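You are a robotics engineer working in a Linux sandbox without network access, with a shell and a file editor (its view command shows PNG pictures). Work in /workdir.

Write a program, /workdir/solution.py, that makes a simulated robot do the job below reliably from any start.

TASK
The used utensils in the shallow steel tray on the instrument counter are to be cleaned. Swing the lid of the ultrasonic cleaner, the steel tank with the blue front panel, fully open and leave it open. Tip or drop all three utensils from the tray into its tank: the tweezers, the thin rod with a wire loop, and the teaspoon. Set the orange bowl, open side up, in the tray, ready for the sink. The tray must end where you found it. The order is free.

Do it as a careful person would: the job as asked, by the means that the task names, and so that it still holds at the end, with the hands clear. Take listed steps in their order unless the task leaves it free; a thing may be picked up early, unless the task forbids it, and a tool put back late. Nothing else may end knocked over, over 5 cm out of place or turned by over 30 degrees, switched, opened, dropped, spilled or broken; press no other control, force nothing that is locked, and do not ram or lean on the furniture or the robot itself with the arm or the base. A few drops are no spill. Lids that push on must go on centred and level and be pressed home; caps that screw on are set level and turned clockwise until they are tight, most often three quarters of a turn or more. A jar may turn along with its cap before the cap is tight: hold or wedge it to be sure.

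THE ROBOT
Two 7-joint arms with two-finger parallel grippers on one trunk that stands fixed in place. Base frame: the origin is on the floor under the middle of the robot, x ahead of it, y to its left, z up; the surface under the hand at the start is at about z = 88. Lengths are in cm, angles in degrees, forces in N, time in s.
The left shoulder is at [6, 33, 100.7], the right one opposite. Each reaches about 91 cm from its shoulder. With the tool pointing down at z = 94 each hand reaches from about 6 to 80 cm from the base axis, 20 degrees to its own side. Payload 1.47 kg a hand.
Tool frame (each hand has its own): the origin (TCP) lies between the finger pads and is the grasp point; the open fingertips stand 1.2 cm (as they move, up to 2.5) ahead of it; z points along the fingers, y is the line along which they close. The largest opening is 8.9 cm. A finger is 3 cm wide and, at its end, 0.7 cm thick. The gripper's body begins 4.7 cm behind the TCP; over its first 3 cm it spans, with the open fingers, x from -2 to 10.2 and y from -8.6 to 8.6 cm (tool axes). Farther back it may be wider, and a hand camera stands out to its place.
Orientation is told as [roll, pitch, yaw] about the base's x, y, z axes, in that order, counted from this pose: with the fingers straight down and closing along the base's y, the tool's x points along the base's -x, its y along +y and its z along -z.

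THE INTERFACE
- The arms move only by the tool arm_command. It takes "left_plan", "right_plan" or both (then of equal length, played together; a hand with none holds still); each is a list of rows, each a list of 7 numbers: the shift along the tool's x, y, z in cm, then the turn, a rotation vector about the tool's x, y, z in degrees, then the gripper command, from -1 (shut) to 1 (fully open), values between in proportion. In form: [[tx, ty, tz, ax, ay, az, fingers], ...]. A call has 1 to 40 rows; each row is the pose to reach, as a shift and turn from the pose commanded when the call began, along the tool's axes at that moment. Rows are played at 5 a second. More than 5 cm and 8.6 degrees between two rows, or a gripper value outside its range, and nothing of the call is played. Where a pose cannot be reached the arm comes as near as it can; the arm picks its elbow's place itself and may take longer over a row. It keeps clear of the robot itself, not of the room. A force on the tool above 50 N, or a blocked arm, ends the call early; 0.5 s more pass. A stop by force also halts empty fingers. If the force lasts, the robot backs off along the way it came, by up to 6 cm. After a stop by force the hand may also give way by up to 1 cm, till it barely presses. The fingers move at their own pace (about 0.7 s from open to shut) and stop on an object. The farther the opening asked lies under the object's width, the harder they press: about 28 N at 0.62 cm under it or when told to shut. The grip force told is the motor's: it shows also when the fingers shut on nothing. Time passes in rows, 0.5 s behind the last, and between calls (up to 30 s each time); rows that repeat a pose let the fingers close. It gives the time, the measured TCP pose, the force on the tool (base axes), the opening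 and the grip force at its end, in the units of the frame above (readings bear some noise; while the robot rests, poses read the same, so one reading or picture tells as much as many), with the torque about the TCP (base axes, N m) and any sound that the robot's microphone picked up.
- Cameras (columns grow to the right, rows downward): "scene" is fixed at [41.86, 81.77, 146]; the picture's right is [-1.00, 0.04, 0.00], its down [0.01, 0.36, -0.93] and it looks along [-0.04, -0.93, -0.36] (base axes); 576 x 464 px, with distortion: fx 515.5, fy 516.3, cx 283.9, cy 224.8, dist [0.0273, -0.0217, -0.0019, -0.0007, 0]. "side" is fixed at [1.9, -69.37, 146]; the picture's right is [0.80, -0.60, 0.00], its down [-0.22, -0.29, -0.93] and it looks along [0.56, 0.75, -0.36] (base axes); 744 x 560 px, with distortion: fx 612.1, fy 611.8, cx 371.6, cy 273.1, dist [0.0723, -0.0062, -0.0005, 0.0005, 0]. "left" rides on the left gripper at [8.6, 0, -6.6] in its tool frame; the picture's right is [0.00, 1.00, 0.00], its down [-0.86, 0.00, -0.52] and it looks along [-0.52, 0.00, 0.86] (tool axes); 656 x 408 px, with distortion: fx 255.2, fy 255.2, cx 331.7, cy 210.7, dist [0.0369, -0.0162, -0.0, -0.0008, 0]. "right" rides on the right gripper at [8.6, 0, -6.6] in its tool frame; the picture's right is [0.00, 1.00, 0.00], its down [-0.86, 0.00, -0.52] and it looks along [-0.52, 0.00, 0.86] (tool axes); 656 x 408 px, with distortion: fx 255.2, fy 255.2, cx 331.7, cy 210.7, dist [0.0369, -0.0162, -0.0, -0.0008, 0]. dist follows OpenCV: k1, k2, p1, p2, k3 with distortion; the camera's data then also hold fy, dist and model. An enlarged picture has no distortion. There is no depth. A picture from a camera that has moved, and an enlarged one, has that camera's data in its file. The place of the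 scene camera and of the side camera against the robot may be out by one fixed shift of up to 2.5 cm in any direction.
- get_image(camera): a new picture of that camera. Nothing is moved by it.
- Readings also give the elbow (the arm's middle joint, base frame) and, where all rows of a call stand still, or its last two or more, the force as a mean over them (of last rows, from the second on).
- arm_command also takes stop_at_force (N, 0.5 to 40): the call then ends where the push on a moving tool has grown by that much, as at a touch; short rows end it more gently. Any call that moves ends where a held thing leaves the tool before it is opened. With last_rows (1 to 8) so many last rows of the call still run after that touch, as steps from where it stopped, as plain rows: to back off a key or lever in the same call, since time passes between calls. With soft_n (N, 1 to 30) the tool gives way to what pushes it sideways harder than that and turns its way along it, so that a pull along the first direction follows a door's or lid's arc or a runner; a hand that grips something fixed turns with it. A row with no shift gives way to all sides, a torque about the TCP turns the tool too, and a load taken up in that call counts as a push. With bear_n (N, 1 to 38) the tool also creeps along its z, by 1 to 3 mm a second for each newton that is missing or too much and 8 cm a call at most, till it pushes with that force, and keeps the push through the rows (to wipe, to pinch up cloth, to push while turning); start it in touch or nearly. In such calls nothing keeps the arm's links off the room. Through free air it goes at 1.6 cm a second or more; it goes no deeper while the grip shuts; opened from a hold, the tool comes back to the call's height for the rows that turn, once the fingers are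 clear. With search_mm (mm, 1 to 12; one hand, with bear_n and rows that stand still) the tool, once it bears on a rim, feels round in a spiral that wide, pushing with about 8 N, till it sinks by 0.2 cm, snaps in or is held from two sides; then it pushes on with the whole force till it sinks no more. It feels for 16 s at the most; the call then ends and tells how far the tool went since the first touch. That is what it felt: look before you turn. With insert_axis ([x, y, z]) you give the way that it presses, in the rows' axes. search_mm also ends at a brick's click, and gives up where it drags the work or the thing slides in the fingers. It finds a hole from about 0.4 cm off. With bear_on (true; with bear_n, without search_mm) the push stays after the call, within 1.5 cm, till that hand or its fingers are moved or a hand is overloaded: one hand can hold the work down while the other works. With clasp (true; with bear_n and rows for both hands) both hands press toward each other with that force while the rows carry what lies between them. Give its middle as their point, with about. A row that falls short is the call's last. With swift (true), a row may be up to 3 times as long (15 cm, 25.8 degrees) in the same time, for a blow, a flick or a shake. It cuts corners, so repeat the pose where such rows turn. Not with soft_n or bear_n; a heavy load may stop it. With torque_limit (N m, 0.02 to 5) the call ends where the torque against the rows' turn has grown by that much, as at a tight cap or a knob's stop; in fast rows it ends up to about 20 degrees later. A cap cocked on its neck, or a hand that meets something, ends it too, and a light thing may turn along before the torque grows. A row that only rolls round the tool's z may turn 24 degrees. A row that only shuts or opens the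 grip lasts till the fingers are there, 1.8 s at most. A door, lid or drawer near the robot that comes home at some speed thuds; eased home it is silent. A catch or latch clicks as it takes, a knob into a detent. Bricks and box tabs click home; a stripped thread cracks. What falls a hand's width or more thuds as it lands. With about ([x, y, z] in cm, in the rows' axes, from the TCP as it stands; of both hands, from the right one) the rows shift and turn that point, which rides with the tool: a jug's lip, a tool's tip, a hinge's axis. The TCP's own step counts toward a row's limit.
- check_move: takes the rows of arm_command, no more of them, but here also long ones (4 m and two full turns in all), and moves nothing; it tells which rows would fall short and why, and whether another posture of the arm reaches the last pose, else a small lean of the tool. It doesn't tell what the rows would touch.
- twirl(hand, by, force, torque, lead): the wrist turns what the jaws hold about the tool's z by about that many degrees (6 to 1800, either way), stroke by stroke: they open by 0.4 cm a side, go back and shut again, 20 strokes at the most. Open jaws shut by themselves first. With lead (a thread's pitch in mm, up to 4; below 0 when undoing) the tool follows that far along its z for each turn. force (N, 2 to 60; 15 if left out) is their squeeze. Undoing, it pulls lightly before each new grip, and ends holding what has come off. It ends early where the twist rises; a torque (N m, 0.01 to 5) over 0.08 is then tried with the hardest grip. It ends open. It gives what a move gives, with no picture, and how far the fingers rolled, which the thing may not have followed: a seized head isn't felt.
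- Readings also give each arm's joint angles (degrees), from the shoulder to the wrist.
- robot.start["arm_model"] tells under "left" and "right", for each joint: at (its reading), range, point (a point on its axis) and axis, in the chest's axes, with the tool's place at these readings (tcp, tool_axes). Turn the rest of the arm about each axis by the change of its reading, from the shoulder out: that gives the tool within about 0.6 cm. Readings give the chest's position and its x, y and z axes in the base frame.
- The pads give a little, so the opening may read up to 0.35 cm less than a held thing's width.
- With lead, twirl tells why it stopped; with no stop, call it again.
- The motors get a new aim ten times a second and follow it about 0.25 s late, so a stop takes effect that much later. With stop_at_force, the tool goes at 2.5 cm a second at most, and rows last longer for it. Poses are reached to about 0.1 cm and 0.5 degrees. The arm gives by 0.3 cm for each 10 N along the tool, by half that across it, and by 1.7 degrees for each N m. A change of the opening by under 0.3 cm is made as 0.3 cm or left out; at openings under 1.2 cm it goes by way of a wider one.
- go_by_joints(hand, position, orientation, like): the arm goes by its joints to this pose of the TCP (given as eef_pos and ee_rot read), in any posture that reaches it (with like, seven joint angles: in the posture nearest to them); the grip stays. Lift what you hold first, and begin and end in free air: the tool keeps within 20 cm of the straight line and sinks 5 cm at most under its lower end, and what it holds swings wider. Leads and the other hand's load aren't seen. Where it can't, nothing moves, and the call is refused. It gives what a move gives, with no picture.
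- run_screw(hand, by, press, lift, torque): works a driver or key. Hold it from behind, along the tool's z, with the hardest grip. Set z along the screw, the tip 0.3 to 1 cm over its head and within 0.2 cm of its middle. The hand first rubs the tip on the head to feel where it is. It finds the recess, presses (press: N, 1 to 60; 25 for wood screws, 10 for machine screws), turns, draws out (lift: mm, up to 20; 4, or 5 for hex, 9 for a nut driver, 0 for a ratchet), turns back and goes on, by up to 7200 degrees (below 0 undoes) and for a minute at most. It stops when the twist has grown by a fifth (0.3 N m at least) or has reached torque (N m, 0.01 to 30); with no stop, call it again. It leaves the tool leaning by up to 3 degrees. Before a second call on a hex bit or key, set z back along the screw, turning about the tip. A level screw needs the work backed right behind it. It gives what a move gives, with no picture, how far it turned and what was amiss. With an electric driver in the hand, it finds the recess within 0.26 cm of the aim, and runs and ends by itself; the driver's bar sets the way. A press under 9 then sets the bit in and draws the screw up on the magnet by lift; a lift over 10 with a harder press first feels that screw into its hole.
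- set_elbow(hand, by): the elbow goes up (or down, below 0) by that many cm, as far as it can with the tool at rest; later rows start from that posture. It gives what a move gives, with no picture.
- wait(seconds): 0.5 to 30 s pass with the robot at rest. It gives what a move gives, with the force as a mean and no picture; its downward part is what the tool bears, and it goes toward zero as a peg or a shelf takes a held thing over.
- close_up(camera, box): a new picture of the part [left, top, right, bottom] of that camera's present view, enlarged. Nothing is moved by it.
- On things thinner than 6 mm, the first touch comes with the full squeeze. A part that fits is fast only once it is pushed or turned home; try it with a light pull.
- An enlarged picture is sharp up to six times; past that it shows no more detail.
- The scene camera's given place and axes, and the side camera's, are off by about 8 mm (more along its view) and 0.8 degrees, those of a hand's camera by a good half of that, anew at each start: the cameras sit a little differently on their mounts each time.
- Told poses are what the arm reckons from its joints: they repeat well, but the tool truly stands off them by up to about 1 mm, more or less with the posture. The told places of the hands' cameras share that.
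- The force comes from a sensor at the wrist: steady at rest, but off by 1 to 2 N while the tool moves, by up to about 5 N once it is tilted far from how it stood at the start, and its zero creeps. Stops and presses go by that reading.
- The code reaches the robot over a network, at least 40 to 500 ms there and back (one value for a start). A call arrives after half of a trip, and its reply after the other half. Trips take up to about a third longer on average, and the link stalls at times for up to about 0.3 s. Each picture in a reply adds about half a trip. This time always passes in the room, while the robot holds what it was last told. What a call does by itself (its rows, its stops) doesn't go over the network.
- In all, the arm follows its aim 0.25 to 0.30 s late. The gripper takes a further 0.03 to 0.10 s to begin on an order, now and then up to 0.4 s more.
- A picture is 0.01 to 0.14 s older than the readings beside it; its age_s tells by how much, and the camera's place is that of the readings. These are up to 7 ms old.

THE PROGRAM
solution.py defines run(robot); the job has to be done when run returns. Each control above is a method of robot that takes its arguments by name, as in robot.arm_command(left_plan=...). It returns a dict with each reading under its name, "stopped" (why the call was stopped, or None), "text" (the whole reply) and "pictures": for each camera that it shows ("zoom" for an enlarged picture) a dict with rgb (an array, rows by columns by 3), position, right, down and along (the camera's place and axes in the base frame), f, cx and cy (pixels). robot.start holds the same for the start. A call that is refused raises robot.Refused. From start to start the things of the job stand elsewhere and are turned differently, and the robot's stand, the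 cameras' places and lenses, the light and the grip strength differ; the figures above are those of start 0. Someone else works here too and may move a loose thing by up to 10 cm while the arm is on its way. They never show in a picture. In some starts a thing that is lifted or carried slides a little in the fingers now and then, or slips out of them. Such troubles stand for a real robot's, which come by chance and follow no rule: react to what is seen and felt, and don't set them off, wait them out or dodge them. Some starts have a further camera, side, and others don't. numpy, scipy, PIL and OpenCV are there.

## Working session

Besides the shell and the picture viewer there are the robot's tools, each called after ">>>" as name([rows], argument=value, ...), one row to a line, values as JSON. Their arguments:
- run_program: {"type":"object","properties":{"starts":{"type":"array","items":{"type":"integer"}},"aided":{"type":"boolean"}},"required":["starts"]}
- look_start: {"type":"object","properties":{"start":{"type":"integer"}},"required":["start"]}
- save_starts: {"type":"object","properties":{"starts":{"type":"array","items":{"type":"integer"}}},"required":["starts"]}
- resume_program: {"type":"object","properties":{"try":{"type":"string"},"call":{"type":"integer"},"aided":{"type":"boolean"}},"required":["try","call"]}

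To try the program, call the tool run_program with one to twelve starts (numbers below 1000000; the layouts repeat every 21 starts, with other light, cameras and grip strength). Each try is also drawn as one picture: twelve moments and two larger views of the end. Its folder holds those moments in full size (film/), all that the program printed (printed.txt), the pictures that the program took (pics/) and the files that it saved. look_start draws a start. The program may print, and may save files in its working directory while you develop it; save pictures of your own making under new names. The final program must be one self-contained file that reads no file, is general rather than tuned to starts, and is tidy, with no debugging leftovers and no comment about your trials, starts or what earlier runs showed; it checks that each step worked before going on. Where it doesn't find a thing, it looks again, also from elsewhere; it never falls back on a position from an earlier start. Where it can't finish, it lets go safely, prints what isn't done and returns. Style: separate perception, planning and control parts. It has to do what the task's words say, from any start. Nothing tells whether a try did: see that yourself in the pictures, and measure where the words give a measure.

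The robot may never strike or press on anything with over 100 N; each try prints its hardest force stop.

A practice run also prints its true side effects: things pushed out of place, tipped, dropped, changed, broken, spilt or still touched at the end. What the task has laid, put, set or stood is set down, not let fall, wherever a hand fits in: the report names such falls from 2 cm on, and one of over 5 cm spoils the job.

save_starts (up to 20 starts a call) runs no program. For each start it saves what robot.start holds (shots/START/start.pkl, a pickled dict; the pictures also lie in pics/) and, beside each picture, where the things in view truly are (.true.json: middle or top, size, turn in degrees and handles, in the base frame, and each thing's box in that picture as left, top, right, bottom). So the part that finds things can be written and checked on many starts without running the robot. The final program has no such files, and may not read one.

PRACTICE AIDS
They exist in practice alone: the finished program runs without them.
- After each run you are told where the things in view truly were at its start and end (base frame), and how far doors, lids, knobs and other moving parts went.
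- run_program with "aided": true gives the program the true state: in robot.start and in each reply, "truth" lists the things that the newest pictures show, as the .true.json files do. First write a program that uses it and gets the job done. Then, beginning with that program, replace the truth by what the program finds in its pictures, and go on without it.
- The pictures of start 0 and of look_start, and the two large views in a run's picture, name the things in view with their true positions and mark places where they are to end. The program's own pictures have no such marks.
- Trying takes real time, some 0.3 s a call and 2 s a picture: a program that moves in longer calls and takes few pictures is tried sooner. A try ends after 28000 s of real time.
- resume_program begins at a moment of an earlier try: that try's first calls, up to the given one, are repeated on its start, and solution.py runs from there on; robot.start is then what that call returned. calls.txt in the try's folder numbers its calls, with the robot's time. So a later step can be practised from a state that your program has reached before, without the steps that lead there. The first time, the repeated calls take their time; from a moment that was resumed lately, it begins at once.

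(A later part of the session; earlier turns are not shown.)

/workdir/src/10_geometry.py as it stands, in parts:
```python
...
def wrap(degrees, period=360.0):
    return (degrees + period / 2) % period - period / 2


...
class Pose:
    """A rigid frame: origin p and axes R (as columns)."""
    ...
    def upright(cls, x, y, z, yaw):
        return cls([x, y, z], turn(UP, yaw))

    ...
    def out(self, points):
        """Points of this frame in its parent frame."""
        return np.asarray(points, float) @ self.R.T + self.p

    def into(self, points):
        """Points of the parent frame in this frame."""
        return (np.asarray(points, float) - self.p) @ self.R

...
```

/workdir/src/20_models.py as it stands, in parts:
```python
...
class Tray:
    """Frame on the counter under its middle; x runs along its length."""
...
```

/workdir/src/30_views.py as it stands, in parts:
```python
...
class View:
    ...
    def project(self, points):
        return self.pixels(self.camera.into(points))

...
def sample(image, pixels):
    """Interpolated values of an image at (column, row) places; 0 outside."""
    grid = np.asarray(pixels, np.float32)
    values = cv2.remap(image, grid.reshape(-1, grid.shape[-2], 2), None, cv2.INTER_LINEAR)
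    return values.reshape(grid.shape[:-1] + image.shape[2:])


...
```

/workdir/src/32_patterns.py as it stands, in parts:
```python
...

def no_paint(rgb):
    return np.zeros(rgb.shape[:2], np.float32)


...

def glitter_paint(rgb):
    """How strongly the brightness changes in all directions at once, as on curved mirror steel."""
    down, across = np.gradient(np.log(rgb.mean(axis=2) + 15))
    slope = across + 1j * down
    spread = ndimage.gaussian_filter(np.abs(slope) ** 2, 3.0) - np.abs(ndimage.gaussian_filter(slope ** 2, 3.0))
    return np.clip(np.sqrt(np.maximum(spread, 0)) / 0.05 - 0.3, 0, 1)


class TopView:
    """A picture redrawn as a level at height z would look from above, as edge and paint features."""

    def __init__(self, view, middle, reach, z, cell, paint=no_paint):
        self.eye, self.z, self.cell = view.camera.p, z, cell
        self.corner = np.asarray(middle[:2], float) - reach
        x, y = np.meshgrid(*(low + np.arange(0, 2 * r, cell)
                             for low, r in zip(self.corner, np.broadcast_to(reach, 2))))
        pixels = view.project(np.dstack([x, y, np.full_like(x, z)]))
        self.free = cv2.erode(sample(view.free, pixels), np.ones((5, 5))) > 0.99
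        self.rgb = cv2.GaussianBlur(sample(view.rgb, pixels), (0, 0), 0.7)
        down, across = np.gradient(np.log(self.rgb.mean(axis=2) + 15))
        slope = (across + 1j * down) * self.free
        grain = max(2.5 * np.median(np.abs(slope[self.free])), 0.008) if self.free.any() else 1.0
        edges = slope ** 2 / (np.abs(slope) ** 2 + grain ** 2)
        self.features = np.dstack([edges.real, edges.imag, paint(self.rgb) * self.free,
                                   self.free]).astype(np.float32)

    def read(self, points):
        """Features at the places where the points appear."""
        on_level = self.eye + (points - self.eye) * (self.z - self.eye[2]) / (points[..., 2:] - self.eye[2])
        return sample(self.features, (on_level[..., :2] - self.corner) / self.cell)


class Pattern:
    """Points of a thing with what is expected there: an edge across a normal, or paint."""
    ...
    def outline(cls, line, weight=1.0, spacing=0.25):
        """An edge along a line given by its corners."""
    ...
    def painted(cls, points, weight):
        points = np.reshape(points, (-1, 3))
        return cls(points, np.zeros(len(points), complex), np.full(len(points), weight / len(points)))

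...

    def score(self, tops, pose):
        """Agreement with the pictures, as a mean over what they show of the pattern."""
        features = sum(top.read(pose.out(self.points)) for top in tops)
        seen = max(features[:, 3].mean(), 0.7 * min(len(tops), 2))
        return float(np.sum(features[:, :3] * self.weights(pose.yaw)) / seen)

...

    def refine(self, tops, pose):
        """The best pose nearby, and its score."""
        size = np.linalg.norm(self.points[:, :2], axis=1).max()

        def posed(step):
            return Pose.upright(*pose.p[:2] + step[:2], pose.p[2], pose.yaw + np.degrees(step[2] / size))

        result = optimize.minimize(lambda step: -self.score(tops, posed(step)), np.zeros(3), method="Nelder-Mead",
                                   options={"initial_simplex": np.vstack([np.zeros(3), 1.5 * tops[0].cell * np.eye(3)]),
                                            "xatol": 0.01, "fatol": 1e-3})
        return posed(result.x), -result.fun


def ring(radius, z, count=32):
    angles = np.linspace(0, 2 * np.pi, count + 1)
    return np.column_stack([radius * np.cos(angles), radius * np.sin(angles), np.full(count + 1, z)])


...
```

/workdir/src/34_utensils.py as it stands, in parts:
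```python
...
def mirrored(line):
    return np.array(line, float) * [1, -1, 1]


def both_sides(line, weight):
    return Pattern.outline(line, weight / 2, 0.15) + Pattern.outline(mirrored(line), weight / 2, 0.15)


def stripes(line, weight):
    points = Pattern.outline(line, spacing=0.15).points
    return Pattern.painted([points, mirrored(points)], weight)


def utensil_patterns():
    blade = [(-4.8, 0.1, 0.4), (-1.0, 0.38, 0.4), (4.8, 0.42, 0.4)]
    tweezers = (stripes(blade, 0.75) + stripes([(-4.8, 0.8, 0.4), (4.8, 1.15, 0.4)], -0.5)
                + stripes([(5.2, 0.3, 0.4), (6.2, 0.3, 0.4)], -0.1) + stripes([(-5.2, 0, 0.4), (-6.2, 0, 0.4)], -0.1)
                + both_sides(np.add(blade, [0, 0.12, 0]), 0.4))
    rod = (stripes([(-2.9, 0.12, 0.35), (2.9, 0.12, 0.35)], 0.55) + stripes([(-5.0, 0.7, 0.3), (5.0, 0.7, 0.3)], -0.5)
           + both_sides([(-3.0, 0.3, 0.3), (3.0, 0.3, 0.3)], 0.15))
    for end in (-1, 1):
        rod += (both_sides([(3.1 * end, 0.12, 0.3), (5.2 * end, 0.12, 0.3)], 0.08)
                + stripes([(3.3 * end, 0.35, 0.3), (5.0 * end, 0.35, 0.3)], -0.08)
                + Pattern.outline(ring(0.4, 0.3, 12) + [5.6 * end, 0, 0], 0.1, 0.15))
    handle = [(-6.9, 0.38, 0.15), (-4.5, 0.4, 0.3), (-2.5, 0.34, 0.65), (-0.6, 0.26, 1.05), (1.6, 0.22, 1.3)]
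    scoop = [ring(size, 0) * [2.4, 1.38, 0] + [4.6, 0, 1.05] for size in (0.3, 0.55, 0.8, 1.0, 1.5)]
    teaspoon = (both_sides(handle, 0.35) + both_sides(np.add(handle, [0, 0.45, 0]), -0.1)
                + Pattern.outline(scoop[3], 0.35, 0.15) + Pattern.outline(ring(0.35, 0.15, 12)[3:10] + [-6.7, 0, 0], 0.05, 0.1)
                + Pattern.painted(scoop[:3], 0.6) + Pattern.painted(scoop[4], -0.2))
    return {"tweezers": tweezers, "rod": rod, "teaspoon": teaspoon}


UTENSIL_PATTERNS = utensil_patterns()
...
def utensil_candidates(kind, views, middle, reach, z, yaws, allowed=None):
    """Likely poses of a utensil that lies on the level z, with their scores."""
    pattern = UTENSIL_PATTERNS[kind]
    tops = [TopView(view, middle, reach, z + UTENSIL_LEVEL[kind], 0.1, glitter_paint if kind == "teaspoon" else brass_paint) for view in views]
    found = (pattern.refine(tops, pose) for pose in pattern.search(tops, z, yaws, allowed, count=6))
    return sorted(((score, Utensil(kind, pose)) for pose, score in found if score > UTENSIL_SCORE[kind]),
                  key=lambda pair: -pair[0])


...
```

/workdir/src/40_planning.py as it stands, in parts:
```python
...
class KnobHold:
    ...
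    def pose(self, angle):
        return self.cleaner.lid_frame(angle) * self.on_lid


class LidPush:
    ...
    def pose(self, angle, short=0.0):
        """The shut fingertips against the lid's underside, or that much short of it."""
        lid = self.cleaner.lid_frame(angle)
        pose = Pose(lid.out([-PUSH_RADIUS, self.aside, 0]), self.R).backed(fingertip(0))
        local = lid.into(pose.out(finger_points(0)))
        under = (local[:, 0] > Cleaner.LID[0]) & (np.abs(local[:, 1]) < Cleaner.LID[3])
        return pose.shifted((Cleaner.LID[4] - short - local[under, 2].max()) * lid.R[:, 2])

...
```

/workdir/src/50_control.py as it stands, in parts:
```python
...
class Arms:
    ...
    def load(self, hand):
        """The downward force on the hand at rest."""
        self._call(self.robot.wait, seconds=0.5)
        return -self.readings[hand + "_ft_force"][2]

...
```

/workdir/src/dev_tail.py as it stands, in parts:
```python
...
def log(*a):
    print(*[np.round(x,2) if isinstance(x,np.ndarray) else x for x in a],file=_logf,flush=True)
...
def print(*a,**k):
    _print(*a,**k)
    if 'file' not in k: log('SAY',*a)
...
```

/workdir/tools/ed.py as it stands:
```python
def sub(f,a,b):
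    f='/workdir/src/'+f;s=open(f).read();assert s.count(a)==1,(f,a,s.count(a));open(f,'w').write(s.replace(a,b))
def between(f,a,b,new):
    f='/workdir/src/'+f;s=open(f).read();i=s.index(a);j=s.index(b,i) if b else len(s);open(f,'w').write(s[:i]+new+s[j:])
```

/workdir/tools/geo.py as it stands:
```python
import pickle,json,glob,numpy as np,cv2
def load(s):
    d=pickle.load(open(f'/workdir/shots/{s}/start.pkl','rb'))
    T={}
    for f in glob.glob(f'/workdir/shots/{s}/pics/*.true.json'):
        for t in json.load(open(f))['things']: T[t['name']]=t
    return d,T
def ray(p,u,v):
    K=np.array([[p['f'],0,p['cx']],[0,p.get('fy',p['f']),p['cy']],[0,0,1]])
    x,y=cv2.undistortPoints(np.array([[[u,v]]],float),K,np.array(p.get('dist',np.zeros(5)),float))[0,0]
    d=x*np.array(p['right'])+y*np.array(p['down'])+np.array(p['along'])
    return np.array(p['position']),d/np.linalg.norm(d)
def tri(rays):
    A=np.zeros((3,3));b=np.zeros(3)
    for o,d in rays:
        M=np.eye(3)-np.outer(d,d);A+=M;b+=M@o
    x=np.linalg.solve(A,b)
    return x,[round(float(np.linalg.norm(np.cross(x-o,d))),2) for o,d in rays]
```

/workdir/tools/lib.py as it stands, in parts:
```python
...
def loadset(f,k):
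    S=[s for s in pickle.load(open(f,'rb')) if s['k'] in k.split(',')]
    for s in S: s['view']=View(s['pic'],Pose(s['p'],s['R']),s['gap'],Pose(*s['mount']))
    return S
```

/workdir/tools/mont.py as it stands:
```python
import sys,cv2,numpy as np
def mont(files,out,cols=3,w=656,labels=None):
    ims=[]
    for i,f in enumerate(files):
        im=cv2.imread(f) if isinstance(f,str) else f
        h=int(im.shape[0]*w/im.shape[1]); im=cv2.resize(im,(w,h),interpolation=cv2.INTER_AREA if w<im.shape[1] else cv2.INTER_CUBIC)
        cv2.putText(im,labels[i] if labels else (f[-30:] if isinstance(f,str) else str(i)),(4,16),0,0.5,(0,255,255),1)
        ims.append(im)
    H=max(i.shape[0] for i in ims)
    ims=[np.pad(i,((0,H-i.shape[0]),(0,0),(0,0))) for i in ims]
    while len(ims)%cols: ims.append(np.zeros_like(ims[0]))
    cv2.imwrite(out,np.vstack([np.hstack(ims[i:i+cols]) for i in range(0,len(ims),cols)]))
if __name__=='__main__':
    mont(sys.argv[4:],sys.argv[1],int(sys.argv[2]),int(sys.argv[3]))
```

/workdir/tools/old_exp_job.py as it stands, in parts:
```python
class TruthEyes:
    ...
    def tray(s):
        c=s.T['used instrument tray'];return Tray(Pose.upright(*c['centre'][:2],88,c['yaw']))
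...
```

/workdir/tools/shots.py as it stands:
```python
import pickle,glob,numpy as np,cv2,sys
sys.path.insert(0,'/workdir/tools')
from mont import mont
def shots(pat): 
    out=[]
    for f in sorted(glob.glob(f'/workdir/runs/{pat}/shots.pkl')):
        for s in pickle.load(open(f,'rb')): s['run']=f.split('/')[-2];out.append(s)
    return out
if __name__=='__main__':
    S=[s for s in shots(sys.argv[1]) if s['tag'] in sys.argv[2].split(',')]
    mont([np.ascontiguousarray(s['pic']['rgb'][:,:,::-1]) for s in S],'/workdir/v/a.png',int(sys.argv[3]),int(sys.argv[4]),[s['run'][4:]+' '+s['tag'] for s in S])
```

View /workdir/v/a.png

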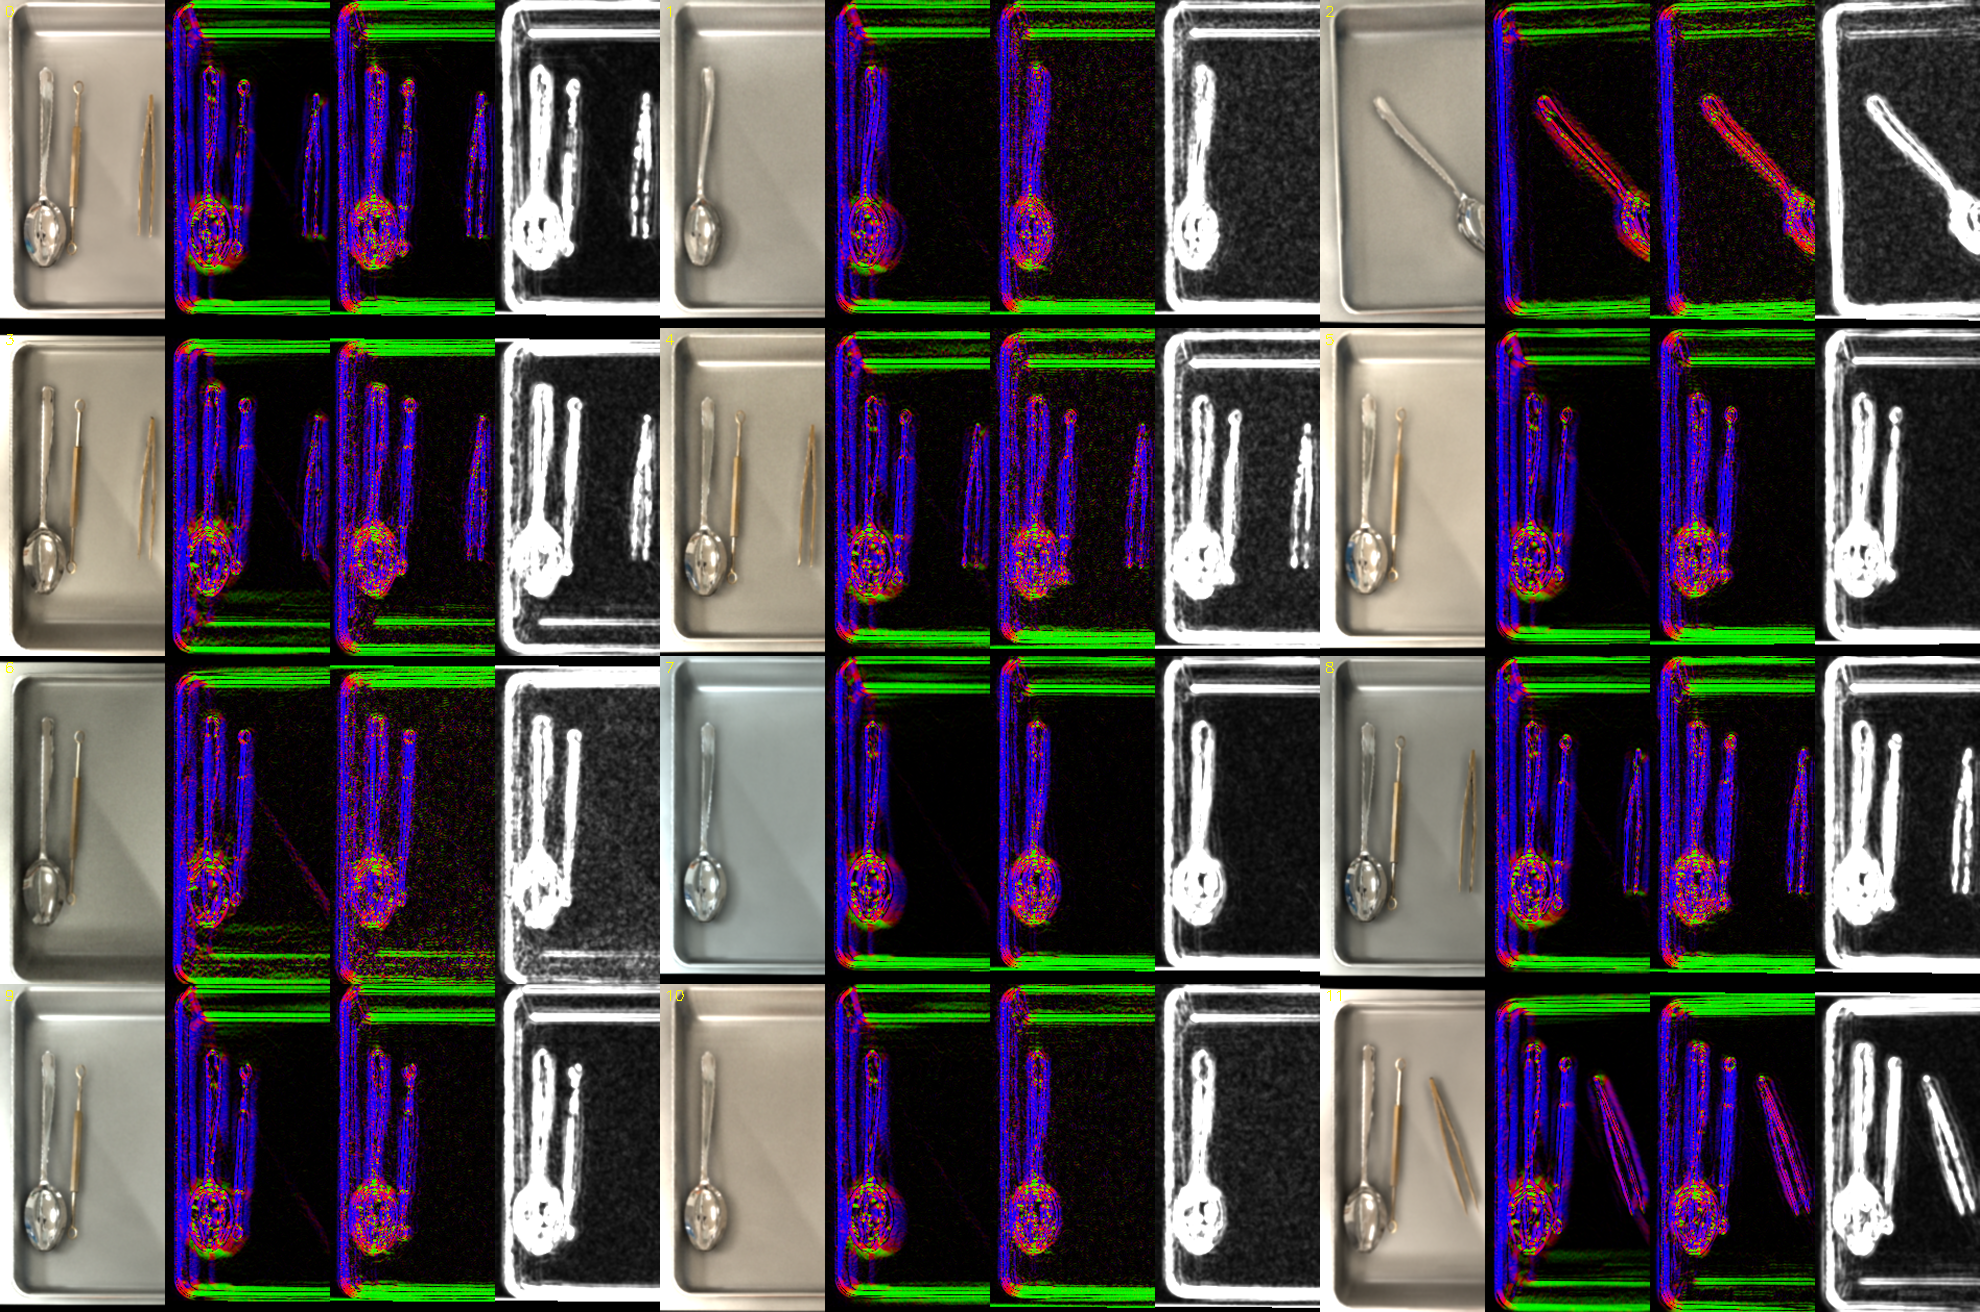

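```bash
cd /workdir && cat > /tmp/t5.py <<'E'
import os
os.environ['OMP_NUM_THREADS']='1'
exec(open('/workdir/tools/lib.py').read())
from multiprocessing import Pool
cv2.setNumThreads(1)
S=[s for s in loadset('/tmp/set1.pkl','tray,near') if s['view'].lens[0,0]>260]
handle = np.array([(-6.9, 0.38, 0.15), (-4.5, 0.4, 0.3), (-2.5, 0.34, 0.65), (-0.6, 0.26, 1.05), (1.8, 0.2, 1.3)])
def sc(s): return ring(s,0)*[2.4,1.38,0]+[4.6,0,1.05]
def two(l): return Pattern.outline(l,.5,.15)+Pattern.outline(mirrored(l),.5,.15)
P={'h0':two(handle*[1,.4,1]),'h1':two(handle),'h2':two(handle+[0,.3,0]),'h3':two(handle+[0,.6,0]),
 'end':Pattern.outline(ring(0.35,0.15,12)[3:10]+[-6.7,0,0],1,.1),'beyond':two(np.array([(-7.6,.25,.15),(-9,.25,.15)])),
 's0':Pattern.outline(sc(.35),.3,.15)+Pattern.outline(sc(.7),.7,.15),'s1':Pattern.outline(sc(1),1,.15),'s2':Pattern.outline(ring(1,0)[np.r_[19:32,0:14]]*[2.8,1.8,0]+[4.6,0,1.05],1,.15),'s3':Pattern.outline(ring(1,0)[np.r_[19:32,0:14]]*[3.4,2.4,0]+[4.6,0,1.05],1,.15)}
CH=['edge','sharp','detail','glit','light','brass']
def feats(v,m,reach):
    top=TopView(v,m,reach,89.3,0.1,brass_paint)
    L=np.log(top.rgb.mean(axis=2)+15)
    d,a=np.gradient(L);sl=a+1j*d
    hp=(sl-ndimage.gaussian_filter(sl,2.0))*top.free
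    g=max(4*np.median(np.abs(hp[top.free])),.02)
    e=hp**2/(np.abs(hp)**2+g*g)
    det=ndimage.gaussian_filter(np.abs(e),1)
    gl=np.clip(2.5*(ndimage.gaussian_filter(np.abs(e),2.5)-np.abs(ndimage.gaussian_filter(e,2.5))),0,1)
    light=np.clip((L-ndimage.grey_opening(L,11))/.25,0,1)*top.free
    f=top.features
    return top,np.dstack([f[...,0],f[...,1],e.real,e.imag]).astype(np.float32),np.dstack([det,gl,light,f[...,2]]).astype(np.float32)
allp=np.vstack([p.points for p in P.values()]);alle=np.concatenate([p.edges for p in P.values()])
idx=np.cumsum([0]+[len(p.points) for p in P.values()])
def vec(F,poses):
    top,A,B=F
    pts=np.array([p.out(allp) for p in poses]);yaw=np.array([p.yaw for p in poses])
    top.features=A;a=top.read(pts);top.features=B;b=top.read(pts)
    w=alle[None]*np.exp(2j*np.radians(yaw))[:,None]
    X=np.dstack([a[...,0]*w.real+a[...,1]*w.imag,a[...,2]*w.real+a[...,3]*w.imag,b*np.abs(w)[...,None]])
    return np.add.reduceat(X,idx[:-1],axis=1).reshape(len(poses),-1)
def one(i):
    rng=np.random.default_rng(i)
    s=S[i];T=s['truth'];c=T['teaspoon'];tr=T['used instrument tray'];tray=Tray(Pose.upright(*tr['centre'][:2],88,tr['yaw']))
    there=c['centre'][2]<93;tp=Pose.upright(*c['centre'][:2],88.4,c['yaw'])
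    if s['k']=='near' and (not there or sample(s['view'].free,s['view'].project(tp.out(allp))[None]).mean()<.8): return None
    F=feats(s['view'],tray.pose.p,16)
    N=6000
    far=[Pose.upright(*tray.pose.out([rng.uniform(-10,10),rng.uniform(-6.5,6.5),0])[:2],88.4,tray.pose.yaw+(rng.uniform(0,360) if k%3==0 else rng.choice([0,180])+rng.normal(0,8))) for k in range(N)]
    pos=None
    if there:
        far+=[tp*Pose.upright(4.6+rng.normal(0,.6),rng.normal(0,.4),0,rng.normal(0,7) if k%4 else rng.uniform(0,360))*Pose([-4.6,0,0]) for k in range(2500)]
        ok=lambda p:abs(tp.into(p.p)[1])<.3 and abs(tp.into(p.p)[0])<.7 and abs(wrap(p.yaw-tp.yaw))<3.5
        far=[p for p in far if not ok(p)]
        pos=vec(F,[tp*Pose.upright(rng.normal(0,.12),rng.normal(0,.07),0,rng.normal(0,.8 if c['tilt']==0 else 1.6)) for k in range(40)])
    return pos,np.vstack([vec(F,far[k:k+1000]) for k in range(0,len(far),1000)]).astype(np.float32)
with Pool(2) as PP: R=[r for r in PP.map(one,range(len(S))) if r]
pickle.dump((R,[f'{p}.{c}' for p in P for c in CH]),open('/tmp/sp.pkl','wb'));print(len(R))
E
time python3 /tmp/t5.py
cat > /tmp/t6.py <<'E'
import pickle,numpy as np,sys
from scipy import optimize,special
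R,names=pickle.load(open('/tmp/sp.pkl','rb'))
rng=np.random.default_rng(0)
def fit(cols,l2=.02):
    w=np.zeros(len(cols));H=[r[1][rng.choice(len(r[1]),150)] for r in R]
    for it in range(4):
        Pp=[r[0][:,cols] for r in R if r[0] is not None];Pp=np.array(Pp)
        Hn=np.array([h[:,cols] for h in H]);has=np.array([r[0] is not None for r in R])
        def loss(x):
            w,b=x[:-1],x[-1]
            sp=Pp@w;sn=Hn@w
            p=special.logsumexp(sp,1)-2;n=special.logsumexp(sn,1)
            gp=np.einsum('ij,ijk->ik',special.softmax(sp,1),Pp);gn=np.einsum('ij,ijk->ik',special.softmax(sn,1),Hn)
            a=n[has]-p;c=b-p;d=n[~has]-b
            L=np.logaddexp(0,a).sum()+np.logaddexp(0,c).sum()+3*np.logaddexp(0,d).sum()+l2*w@w/2
            e=special.expit
            g=e(a)@(gn[has]-gp)-e(c)@gp+3*e(d)@gn[~has]+l2*w
            return L,np.append(g,e(c).sum()-3*e(d).sum())
        r=optimize.minimize(loss,np.append(w,0),jac=True,method='L-BFGS-B');w=r.x[:-1]
        H=[np.vstack([q[1][np.argsort(-(q[1][:,cols]@w))[:100]],h[:50]]) for q,h in zip(R,H)]
    p=np.array([(q[0][:,cols]@w).max() for q in R if q[0] is not None]);n=np.array([(q[1][:,cols]@w).max() for q in R])
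    print(round(r.fun,1),'wrong',(n[has]>p).sum(),'of',has.sum(),'pos',np.percentile(p,[0,10,50]).round(1),'empty',n[~has].max().round(1))
    print('   ',{names[c]:round(float(x),1) for c,x in zip(cols,w) if abs(x)>.12*abs(w).max()})
for chans in (['edge','sharp','detail','glit','light','brass'],['edge','glit'],['sharp','glit'],['sharp','glit','light'],['edge','glit','light'],['sharp','glit','detail'],['sharp','light'],['sharp','detail'],['edge','detail'],['edge','light']):
    print(chans);fit([i for i,n in enumerate(names) if n.split('.')[1] in chans])
E
time python3 /tmp/t6.py
```

```text
97
['edge', 'sharp', 'detail', 'glit', 'light', 'brass']
14.3 wrong 0 of 81 pos [27.3 36.  45. ] empty 16.5
    {'h0.sharp': -1.9, 'h0.glit': 3.2, 'h0.light': 7.9, 'h0.brass': 3.8, 'h1.sharp': 2.2, 'h1.detail': 8.8, 'h1.glit': 4.9, 'h1.brass': -3.3, 'h2.edge': -2.6, 'h2.light': -5.2, 'h3.edge': 1.9, 'h3.sharp': -3.0, 'h3.detail': -4.3, 'h3.glit': -3.3, 'h3.light': -1.6, 'end.edge': 2.5, 'end.sharp': 3.7, 'end.detail': -2.6, 'end.glit': 4.1, 'end.light': -1.6, 'beyond.glit': -3.9, 's0.sharp': 5.5, 's0.glit': 5.8, 's0.light': -2.2, 's1.edge': 13.0, 's1.sharp': 8.1, 's1.glit': 10.3, 's1.light': 2.7, 's2.detail': -5.6, 's2.glit': -3.0, 's2.brass': 3.8, 's3.edge': 6.2, 's3.sharp': 7.3, 's3.detail': 3.0, 's3.glit': -1.6, 's3.brass': -4.0}
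['edge', 'glit']
37.0 wrong 0 of 81 pos [37.6 49.7 58.3] empty 22.0
    {'h0.glit': 3.5, 'h1.edge': 4.8, 'h1.glit': 16.4, 'h2.edge': -8.2, 'h2.glit': 2.5, 'h3.edge': 4.5, 'h3.glit': -12.6, 'end.edge': 4.9, 'end.glit': 4.7, 'beyond.glit': -7.7, 's0.edge': 3.1, 's0.glit': 13.5, 's1.edge': 20.4, 's1.glit': 19.1, 's2.edge': 3.3, 's2.glit': -4.3, 's3.edge': 14.4, 's3.glit': -2.5}
['sharp', 'glit']
34.9 wrong 0 of 81 pos [36.  47.3 55.1] empty 21.9
    {'h0.glit': 2.5, 'h1.sharp': 7.7, 'h1.glit': 15.4, 'h2.sharp': 6.0, 'h2.glit': 5.8, 'h3.sharp': -10.8, 'h3.glit': -6.4, 'end.sharp': 3.8, 'end.glit': 4.0, 'beyond.glit': -3.8, 's0.sharp': 10.4, 's0.glit': 10.4, 's1.sharp': 18.5, 's1.glit': 18.5, 's2.glit': -7.6, 's3.sharp': 15.9, 's3.glit': -3.8}
['sharp', 'glit', 'light']
25.2 wrong 0 of 81 pos [27.8 36.8 47.1] empty 19.1
    {'h0.sharp': -2.9, 'h0.glit': 4.6, 'h0.light': 10.4, 'h1.sharp': 3.8, 'h1.glit': 9.6, 'h1.light': 5.0, 'h2.light': -6.1, 'h3.sharp': -6.2, 'h3.glit': -5.0, 'h3.light': -4.3, 'end.sharp': 5.3, 'end.glit': 3.5, 'end.light': -2.3, 'beyond.glit': -4.4, 'beyond.light': 2.3, 's0.sharp': 11.0, 's0.glit': 8.7, 's0.light': -5.4, 's1.sharp': 16.7, 's1.glit': 14.2, 's2.glit': -6.5, 's2.light': -2.8, 's3.sharp': 13.3}
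['edge', 'glit', 'light']
23.6 wrong 1 of 81 pos [25.7 35.6 45.3] empty 15.1
    {'h0.glit': 4.6, 'h0.light': 9.8, 'h1.glit': 8.7, 'h2.edge': -3.3, 'h2.light': -6.4, 'h3.glit': -8.1, 'h3.light': -2.7, 'end.edge': 4.1, 'end.glit': 3.0, 'end.light': -2.3, 'beyond.glit': -5.3, 's0.edge': 3.3, 's0.glit': 9.9, 's0.light': -4.3, 's1.edge': 17.3, 's1.glit': 15.0, 's1.light': 2.4, 's2.glit': -5.1, 's2.light': -4.3, 's3.edge': 11.4}
['sharp', 'glit', 'detail']
26.8 wrong 0 of 81 pos [35.2 44.2 52. ] empty 22.5
    {'h1.detail': 17.6, 'h1.glit': 9.8, 'h2.sharp': 5.0, 'h2.glit': 3.3, 'h3.sharp': -5.3, 'h3.detail': -6.1, 'h3.glit': -3.6, 'end.sharp': 4.9, 'end.detail': -4.7, 'end.glit': 6.4, 'beyond.glit': -3.9, 's0.sharp': 9.8, 's0.glit': 9.6, 's1.sharp': 14.9, 's1.glit': 15.6, 's2.detail': -7.3, 's2.glit': -4.0, 's3.sharp': 12.8, 's3.detail': 4.7, 's3.glit': -3.8}
['sharp', 'light']
40.6 wrong 0 of 81 pos [21.7 27.1 38.8] empty 16.9
    {'h0.sharp': -4.7, 'h0.light': 13.6, 'h1.sharp': 4.0, 'h1.light': 9.2, 'h2.light': -11.9, 'h3.sharp': -8.2, 'h3.light': -9.6, 'end.sharp': 5.5, 'beyond.sharp': -3.7, 's0.sharp': 13.8, 's1.sharp': 27.8, 's2.light': -5.7, 's3.sharp': 16.8}
['sharp', 'detail']
43.1 wrong 0 of 81 pos [25.5 30.4 37.6] empty 20.7
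    {'h0.sharp': -6.1, 'h1.sharp': -3.1, 'h1.detail': 24.8, 'h2.sharp': 6.9, 'h2.detail': -4.0, 'h3.sharp': -5.8, 'h3.detail': -12.9, 'end.sharp': 5.6, 'beyond.sharp': -3.5, 'beyond.detail': -3.1, 's0.sharp': 9.9, 's0.detail': 5.5, 's1.sharp': 25.4, 's2.sharp': 4.7, 's2.detail': -8.8, 's3.sharp': 16.0}
['edge', 'detail']
37.4 wrong 0 of 81 pos [31.3 36.5 46. ] empty 23.9
    {'h1.detail': 22.7, 'h2.edge': -5.5, 'h3.edge': 4.7, 'h3.detail': -16.3, 'end.edge': 4.7, 'beyond.detail': -4.1, 's0.edge': 4.3, 's0.detail': 6.7, 's1.edge': 25.1, 's1.detail': 8.0, 's2.detail': -5.7, 's3.edge': 16.0, 's3.detail': 4.1}
['edge', 'light']
39.8 wrong 1 of 81 pos [24.4 29.6 42.1] empty 19.5
    {'h0.light': 14.1, 'h1.light': 5.7, 'h2.light': -12.7, 'h3.light': -10.3, 'end.edge': 4.0, 'beyond.edge': -3.7, 'beyond.light': -5.3, 's0.edge': 6.1, 's0.light': 3.9, 's1.edge': 28.3, 's2.light': -4.2, 's3.edge': 15.3}
real	1m39.587s
user	2m45.642s
sys	0m20.185s

real	0m7.525s
user	0m13.619s
sys	0m0.188s
```

```bash
cd /workdir && cat > /tmp/e.py <<'E'
exec(open('/workdir/tools/ed.py').read())
between('32_patterns.py','def glitter_paint','class TopView','''def steel_paint(rgb):
    """Sharp edges that run in all directions at once, as on polished curved steel, and narrow light stripes."""
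    light = np.log(rgb.mean(axis=2) + 15)
    down, across = np.gradient(light - ndimage.gaussian_filter(light, 2.0))
    edges = edge_directions(across + 1j * down, np.ones(light.shape, bool) & (rgb.max(axis=2) > 0), 4.0, 0.02)
    glitter = ndimage.gaussian_filter(np.abs(edges), 2.5) - np.abs(ndimage.gaussian_filter(edges, 2.5))
    return (1 - MIX) * np.clip(2.5 * glitter, 0, 1) + MIX * np.clip((light - ndimage.grey_opening(light, 11)) / 0.25, 0, 1)


''')
sub('32_patterns.py','''def no_paint(rgb):''','''def edge_directions(slope, valid, over_grain, least):
    """Slopes as complex numbers of doubled angle, of length up to 1 where they stand out of the grain."""
    grain = max(over_grain * np.median(np.abs(slope[valid])), least) if valid.any() else 1.0
    return valid * slope ** 2 / (np.abs(slope) ** 2 + grain ** 2)


def no_paint(rgb):''')
between('32_patterns.py','''        slope = (across + 1j * down) * self.free''','''        self.features =''','''        edges = edge_directions(across + 1j * down, self.free, 2.5, 0.008)
''')
between('34_utensils.py','    handle = [','    return {"tw','''    handle = [(-6.9, 0.38, 0.15), (-4.5, 0.4, 0.3), (-2.5, 0.34, 0.65), (-0.6, 0.26, 1.05), (1.8, 0.2, 1.3)]
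    scoop = [ring(size, 0) * [2.4, 1.38, 0] + [4.6, 0, 1.05] for size in (0.4, 0.7, 1.0, 1.3)]
    teaspoon = (stripes(np.multiply(handle, [1, 0.7, 1]), 0.45) + stripes(np.add(handle, [0, 0.55, 0]), -0.35)
                + stripes([(-7.6, 0.25, 0.15), (-9.0, 0.25, 0.15)], -0.15)
                + Pattern.outline(ring(0.35, 0.15, 12)[3:10] + [-6.7, 0, 0], 0.1, 0.1)
                + Pattern.outline(scoop[2], 0.45, 0.15) + Pattern.painted(scoop[:3], 0.7) + Pattern.painted(scoop[3], -0.15))
''')
sub('34_utensils.py','glitter_paint','steel_paint')
E
python3 /tmp/e.py; for m in 0 0.3; do echo "MIX=$m" > /tmp/over.py; python3 tools/evalu.py /tmp/set1.pkl tray teaspoon;  python3 tools/evalu.py /tmp/set1.pkl near teaspoon; done | sed 's/np.float64//'
```

```text
teaspoon n 52 missed [] time 1.8
  score [0.86 0.9  0.98 1.13] along -0.0 0.1 aside -0.12 0.11 0.41 yaw 1.8 flipped 0
  weakest
     start42 13 [0.86, -0.04, -0.41, 2.5, 13.0] ((1.2), [29.5, 4.2], -90, [])
     start50 38 [0.86, 0.13, -0.11, 2.1, 0.0] ((1.07), [34.3, 4.3], -88, [])
     start28 7 [0.88, -0.18, -0.15, 2.0, 0.0] ((1.18), [29.5, 4.1], -90, [])
     start50 39 [0.88, 0.13, -0.09, 1.7, 0.0] ((1.06), [34.3, 4.3], -88, [])
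  worst aside
     start42 13 [0.86, -0.04, -0.41, 2.5, 13.0] ((1.2), [29.5, 4.2], -90, [])
     start47 28 [0.94, -0.01, -0.29, 1.5, 0.0] ((1.13), [29.8, 4.2], -92, [])
     start47 27 [0.92, 0.03, -0.28, 1.5, 0.0] ((1.13), [29.5, 4.2], -88, [])
     start42 10 [0.93, -0.08, -0.27, 2.3, 0.0] ((1.26), [29.8, 4.2], -92, [])
  strongest false
     start44 18 [1.04, -0.08, -0.13, 2.0, 0.0] ((1.33), [29.3, 4.1], -88, [])
     start44 19 [1.03, 0.0, -0.13, 1.5, 0.0] ((1.32), [29.3, 4.1], -88, [])
     start52 48 [1.05, -0.19, -0.17, 1.8, 0.0] ((1.31), [29.3, 9.0], -87, [])
     start53 50 [1.01, -0.01, -0.18, 2.5, 0.0] ((1.31), [34.7, -0.7], -93, [])
  strongest false when absent
     start45 23 None ((0.49), [33.8, 4.8], -5, [])
     start54 58 None ((0.48), [34.2, -9.8], 5, [])
     start47 30 None ((0.47), [35.9, 0.2], 51, [])
teaspoon n 32 missed [] time 0.1
  score [0.28 0.87 1.06 1.27] along 0.02 0.14 aside -0.08 0.1 0.28 yaw 2.0 flipped 0
  weakest
     start53 62 [0.28, 0.04, -0.0, 2.1, 0.0] (0, None)
     start50 52 [0.76, 0.11, -0.01, 0.7, 0.0] (0, None)
     start24 7 [0.8, 0.01, -0.12, 3.0, 0.0] (0, None)
     start42 25 [0.87, -0.11, -0.25, 1.9, 0.0] (0, None)
  worst aside
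     start52 59 [1.2, -0.06, -0.28, 2.4, 0.0] (0, None)
     start42 25 [0.87, -0.11, -0.25, 1.9, 0.0] (0, None)
     start54 66 [1.03, -0.05, -0.24, 2.0, 0.0] (0, None)
     start55 69 [1.07, 0.06, -0.22, 2.2, 0.0] (0, None)
  strongest false
     start21 17 [1.19, -0.07, 0.11, -1.3, 18.0] ((0.89), [31.3, -7.1], 100, [])
     start24 7 [0.8, 0.01, -0.12, 3.0, 0.0] (0, None)
     start39 11 [0.92, 0.03, -0.21, 3.2, 0.0] (0, None)
     start21 14 [1.27, -0.01, 0.02, -0.4, 0.0] (0, None)
  strongest false when absent
teaspoon n 52 missed [] time 1.6
  score [0.84 0.85 0.98 1.09] along 0.02 0.1 aside -0.06 0.12 0.41 yaw 1.5 flipped 0
  weakest
     start28 8 [0.84, 0.05, -0.12, 1.7, 0.0] ((1.11), [29.6, 4.1], -91, [])
     start47 29 [0.84, 0.13, -0.23, 1.9, 0.0] ((0.99), [29.6, 4.2], -88, [])
     start50 38 [0.84, 0.11, -0.03, 0.8, 0.0] ((0.99), [34.3, 4.3], -88, [])
     start50 39 [0.84, 0.14, -0.08, 1.6, 0.0] ((0.98), [34.3, 4.3], -88, [])
  worst aside
     start42 13 [0.86, -0.03, -0.41, 2.5, 13.0] ((1.11), [29.5, 4.2], -90, [])
     start47 28 [0.87, 0.02, -0.28, 1.5, 0.0] ((1.0), [29.5, 4.2], -88, [])
     start47 27 [0.85, 0.03, -0.27, 1.4, 0.0] ((1.0), [29.5, 4.2], -88, [])
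     start55 60 [0.92, 0.2, -0.27, 2.5, 0.0] ((1.19), [29.1, 9.1], -85, [])
  strongest false
     start21 1 [0.97, 0.3, 0.14, 1.6, 0.0] ((1.22), [29.6, 4.3], -92, [])
     start52 46 [1.09, -0.08, -0.07, 0.0, 0.0] ((1.22), [29.7, 9.1], -92, [])
     start52 48 [1.07, -0.17, -0.05, 0.2, 0.0] ((1.22), [29.2, 9.0], -85, [])
     start53 50 [0.98, 0.23, -0.18, 2.2, 0.0] ((1.22), [34.7, -0.7], -93, [])
  strongest false when absent
     start48 34 None ((0.49), [45.0, 4.6], -7, [])
     start44 20 None ((0.47), [40.4, -8.5], -97, [])
     start45 23 None ((0.47), [40.4, -8.0], -96, [])
teaspoon n 32 missed [] time 0.1
  score [0.25 0.85 1.01 1.22] along 0.04 0.09 aside -0.06 0.11 0.28 yaw 1.5 flipped 0
  weakest
     start53 62 [0.25, 0.04, -0.07, 1.5, 0.0] (0, None)
     start50 52 [0.73, 0.11, 0.0, 0.5, 0.0] (0, None)
     start24 7 [0.79, 0.0, -0.05, 2.3, 0.0] (0, None)
     start42 27 [0.85, -0.0, 0.06, -2.0, 18.0] (0, None)
  worst aside
     start52 59 [1.13, -0.06, -0.28, 2.3, 0.0] (0, None)
     start54 66 [1.02, -0.03, -0.24, 1.9, 0.0] (0, None)
     start47 42 [1.01, 0.03, -0.22, 2.2, 0.0] (0, None)
     start55 69 [1.04, 0.08, -0.21, 2.1, 0.0] (0, None)
  strongest false
     start21 17 [1.1, -0.07, 0.1, -1.2, 18.0] ((0.82), [31.3, -7.1], 100, [])
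     start24 7 [0.79, 0.0, -0.05, 2.3, 0.0] (0, None)
     start39 11 [1.02, 0.09, -0.07, 0.0, 0.0] (0, None)
     start21 14 [1.22, -0.0, 0.02, -0.3, 0.0] (0, None)
  strongest false when absent
```

```bash
cd /workdir && cat > /tmp/e.py <<'E'
exec(open('/workdir/tools/ed.py').read())
sub('32_patterns.py','''    def score(self, tops, pose):
        """Agreement with the pictures, as a mean over what they show of the pattern."""
        features = sum(top.read(pose.out(self.points)) for top in tops)
        seen = max(features[:, 3].mean(), 0.7 * min(len(tops), 2))''','''    def score(self, tops, pose, hidden=0.3):
        """Agreement with the pictures. That share of the pattern may be hidden without lowering it."""
        features = sum(top.read(pose.out(self.points)) for top in tops)
        seen = max(features[:, 3].mean(), (1 - hidden) * min(len(tops), 2))''')
sub('32_patterns.py','def refine(self, tops, pose):','def refine(self, tops, pose, hidden=0.3):')
sub('32_patterns.py','-self.score(tops, posed(step))','-self.score(tops, posed(step), hidden)')
sub('34_utensils.py','pattern.refine(tops, pose)','pattern.refine(tops, pose, 0.0)')
E
python3 /tmp/e.py; cat > /tmp/over0.py <<'E'
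def mk(w_in=0.7,out=0.55,edge=0.0):
    handle = [(-6.9, 0.38, 0.15), (-4.5, 0.4, 0.3), (-2.5, 0.34, 0.65), (-0.6, 0.26, 1.05), (1.8, 0.2, 1.3)]
    scoop = [ring(size, 0) * [2.4, 1.38, 0] + [4.6, 0, 1.05] for size in (0.4, 0.7, 1.0, 1.3)]
    UTENSIL_PATTERNS['teaspoon']= (stripes(np.multiply(handle, [1, w_in, 1]), 0.55) + stripes(np.add(handle, [0, out, 0]), -0.35)
                + stripes([(-7.6, 0.25, 0.15), (-9.0, 0.25, 0.15)], -0.15)+both_sides(handle,edge)+both_sides(np.add(handle,[0,.3,0]),-edge/2)
                + Pattern.outline(ring(0.35, 0.15, 12)[3:10] + [-6.7, 0, 0], 0.1, 0.1)
                + Pattern.outline(scoop[2], 0.4, 0.15) + Pattern.painted(scoop[:3], 0.7) + Pattern.painted(scoop[3], -0.15))
E
for o in "MIX=.35;mk(.7,.35,.0)" "MIX=.35;mk(.7,.35,.2)" "MIX=.5;mk(.6,.35,.1)"; do echo "$o"; (cat /tmp/over0.py; echo "$o") > /tmp/over.py; python3 tools/evalu.py /tmp/set1.pkl tray teaspoon | sed -n '1,2p;4p;14,15p;19p';  python3 tools/evalu.py /tmp/set1.pkl near teaspoon | sed -n '2p'; done | sed 's/np.float64//'
```

```text
MIX=.35;mk(.7,.35,.0)
teaspoon n 52 missed [] time 1.8
  score [0.84 0.91 1.02 1.11] along 0.04 0.11 aside -0.02 0.07 0.19 yaw 0.9 flipped 0
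     start56 63 [0.84, -0.01, -0.14, 1.2, 0.0] ((0.69), [29.5, 4.1], -90, [])
     start21 0 [1.1, -0.02, 0.02, -0.5, 0.0] ((0.83), [30.4, -4.8], 103, [])
     start21 1 [1.09, 0.18, 0.01, 0.3, 0.0] ((0.83), [30.4, -4.7], 104, [])
     start44 20 None ((0.51), [40.3, -8.5], -96, [])
  score [0.21 0.75 0.92 1.16] along 0.06 0.12 aside -0.07 0.08 0.22 yaw 1.5 flipped 0
MIX=.35;mk(.7,.35,.2)
teaspoon n 52 missed [] time 1.7
  score [0.9  0.94 1.1  1.2 ] along 0.05 0.13 aside 0.01 0.07 0.22 yaw 1.4 flipped 0
     start50 40 [0.9, 0.23, 0.22, 4.3, 0.0] ((0.72), [33.3, -4.9], 83, [])
     start53 53 [1.13, 0.09, 0.03, -0.5, 18.0] ((0.88), [34.0, -9.7], 77, [])
     start21 1 [1.17, 0.17, 0.02, 0.3, 0.0] ((0.87), [30.3, -4.8], 103, [])
     start45 23 None ((0.6), [40.4, -8.2], -92, [])
  score [0.18 0.82 1.   1.22] along 0.11 0.15 aside -0.02 0.09 0.25 yaw 2.0 flipped 0
MIX=.5;mk(.6,.35,.1)
teaspoon n 52 missed [] time 1.7
  score [0.83 0.87 1.07 1.15] along 0.09 0.16 aside 0.02 0.08 0.27 yaw 1.7 flipped 0
     start50 39 [0.83, -0.09, 0.19, 2.5, 0.0] ((0.65), [35.5, -4.2], 104, [])
     start53 53 [1.1, 0.09, 0.02, -0.5, 18.0] ((0.86), [34.0, -9.6], 79, [])
     start21 1 [1.15, 0.19, 0.01, 0.4, 0.0] ((0.83), [30.3, -4.8], 103, [])
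     start45 23 None ((0.65), [40.4, -8.2], -92, [])
  score [0.22 0.74 0.97 1.18] along 0.08 0.12 aside -0.02 0.11 0.42 yaw 1.5 flipped 0
```

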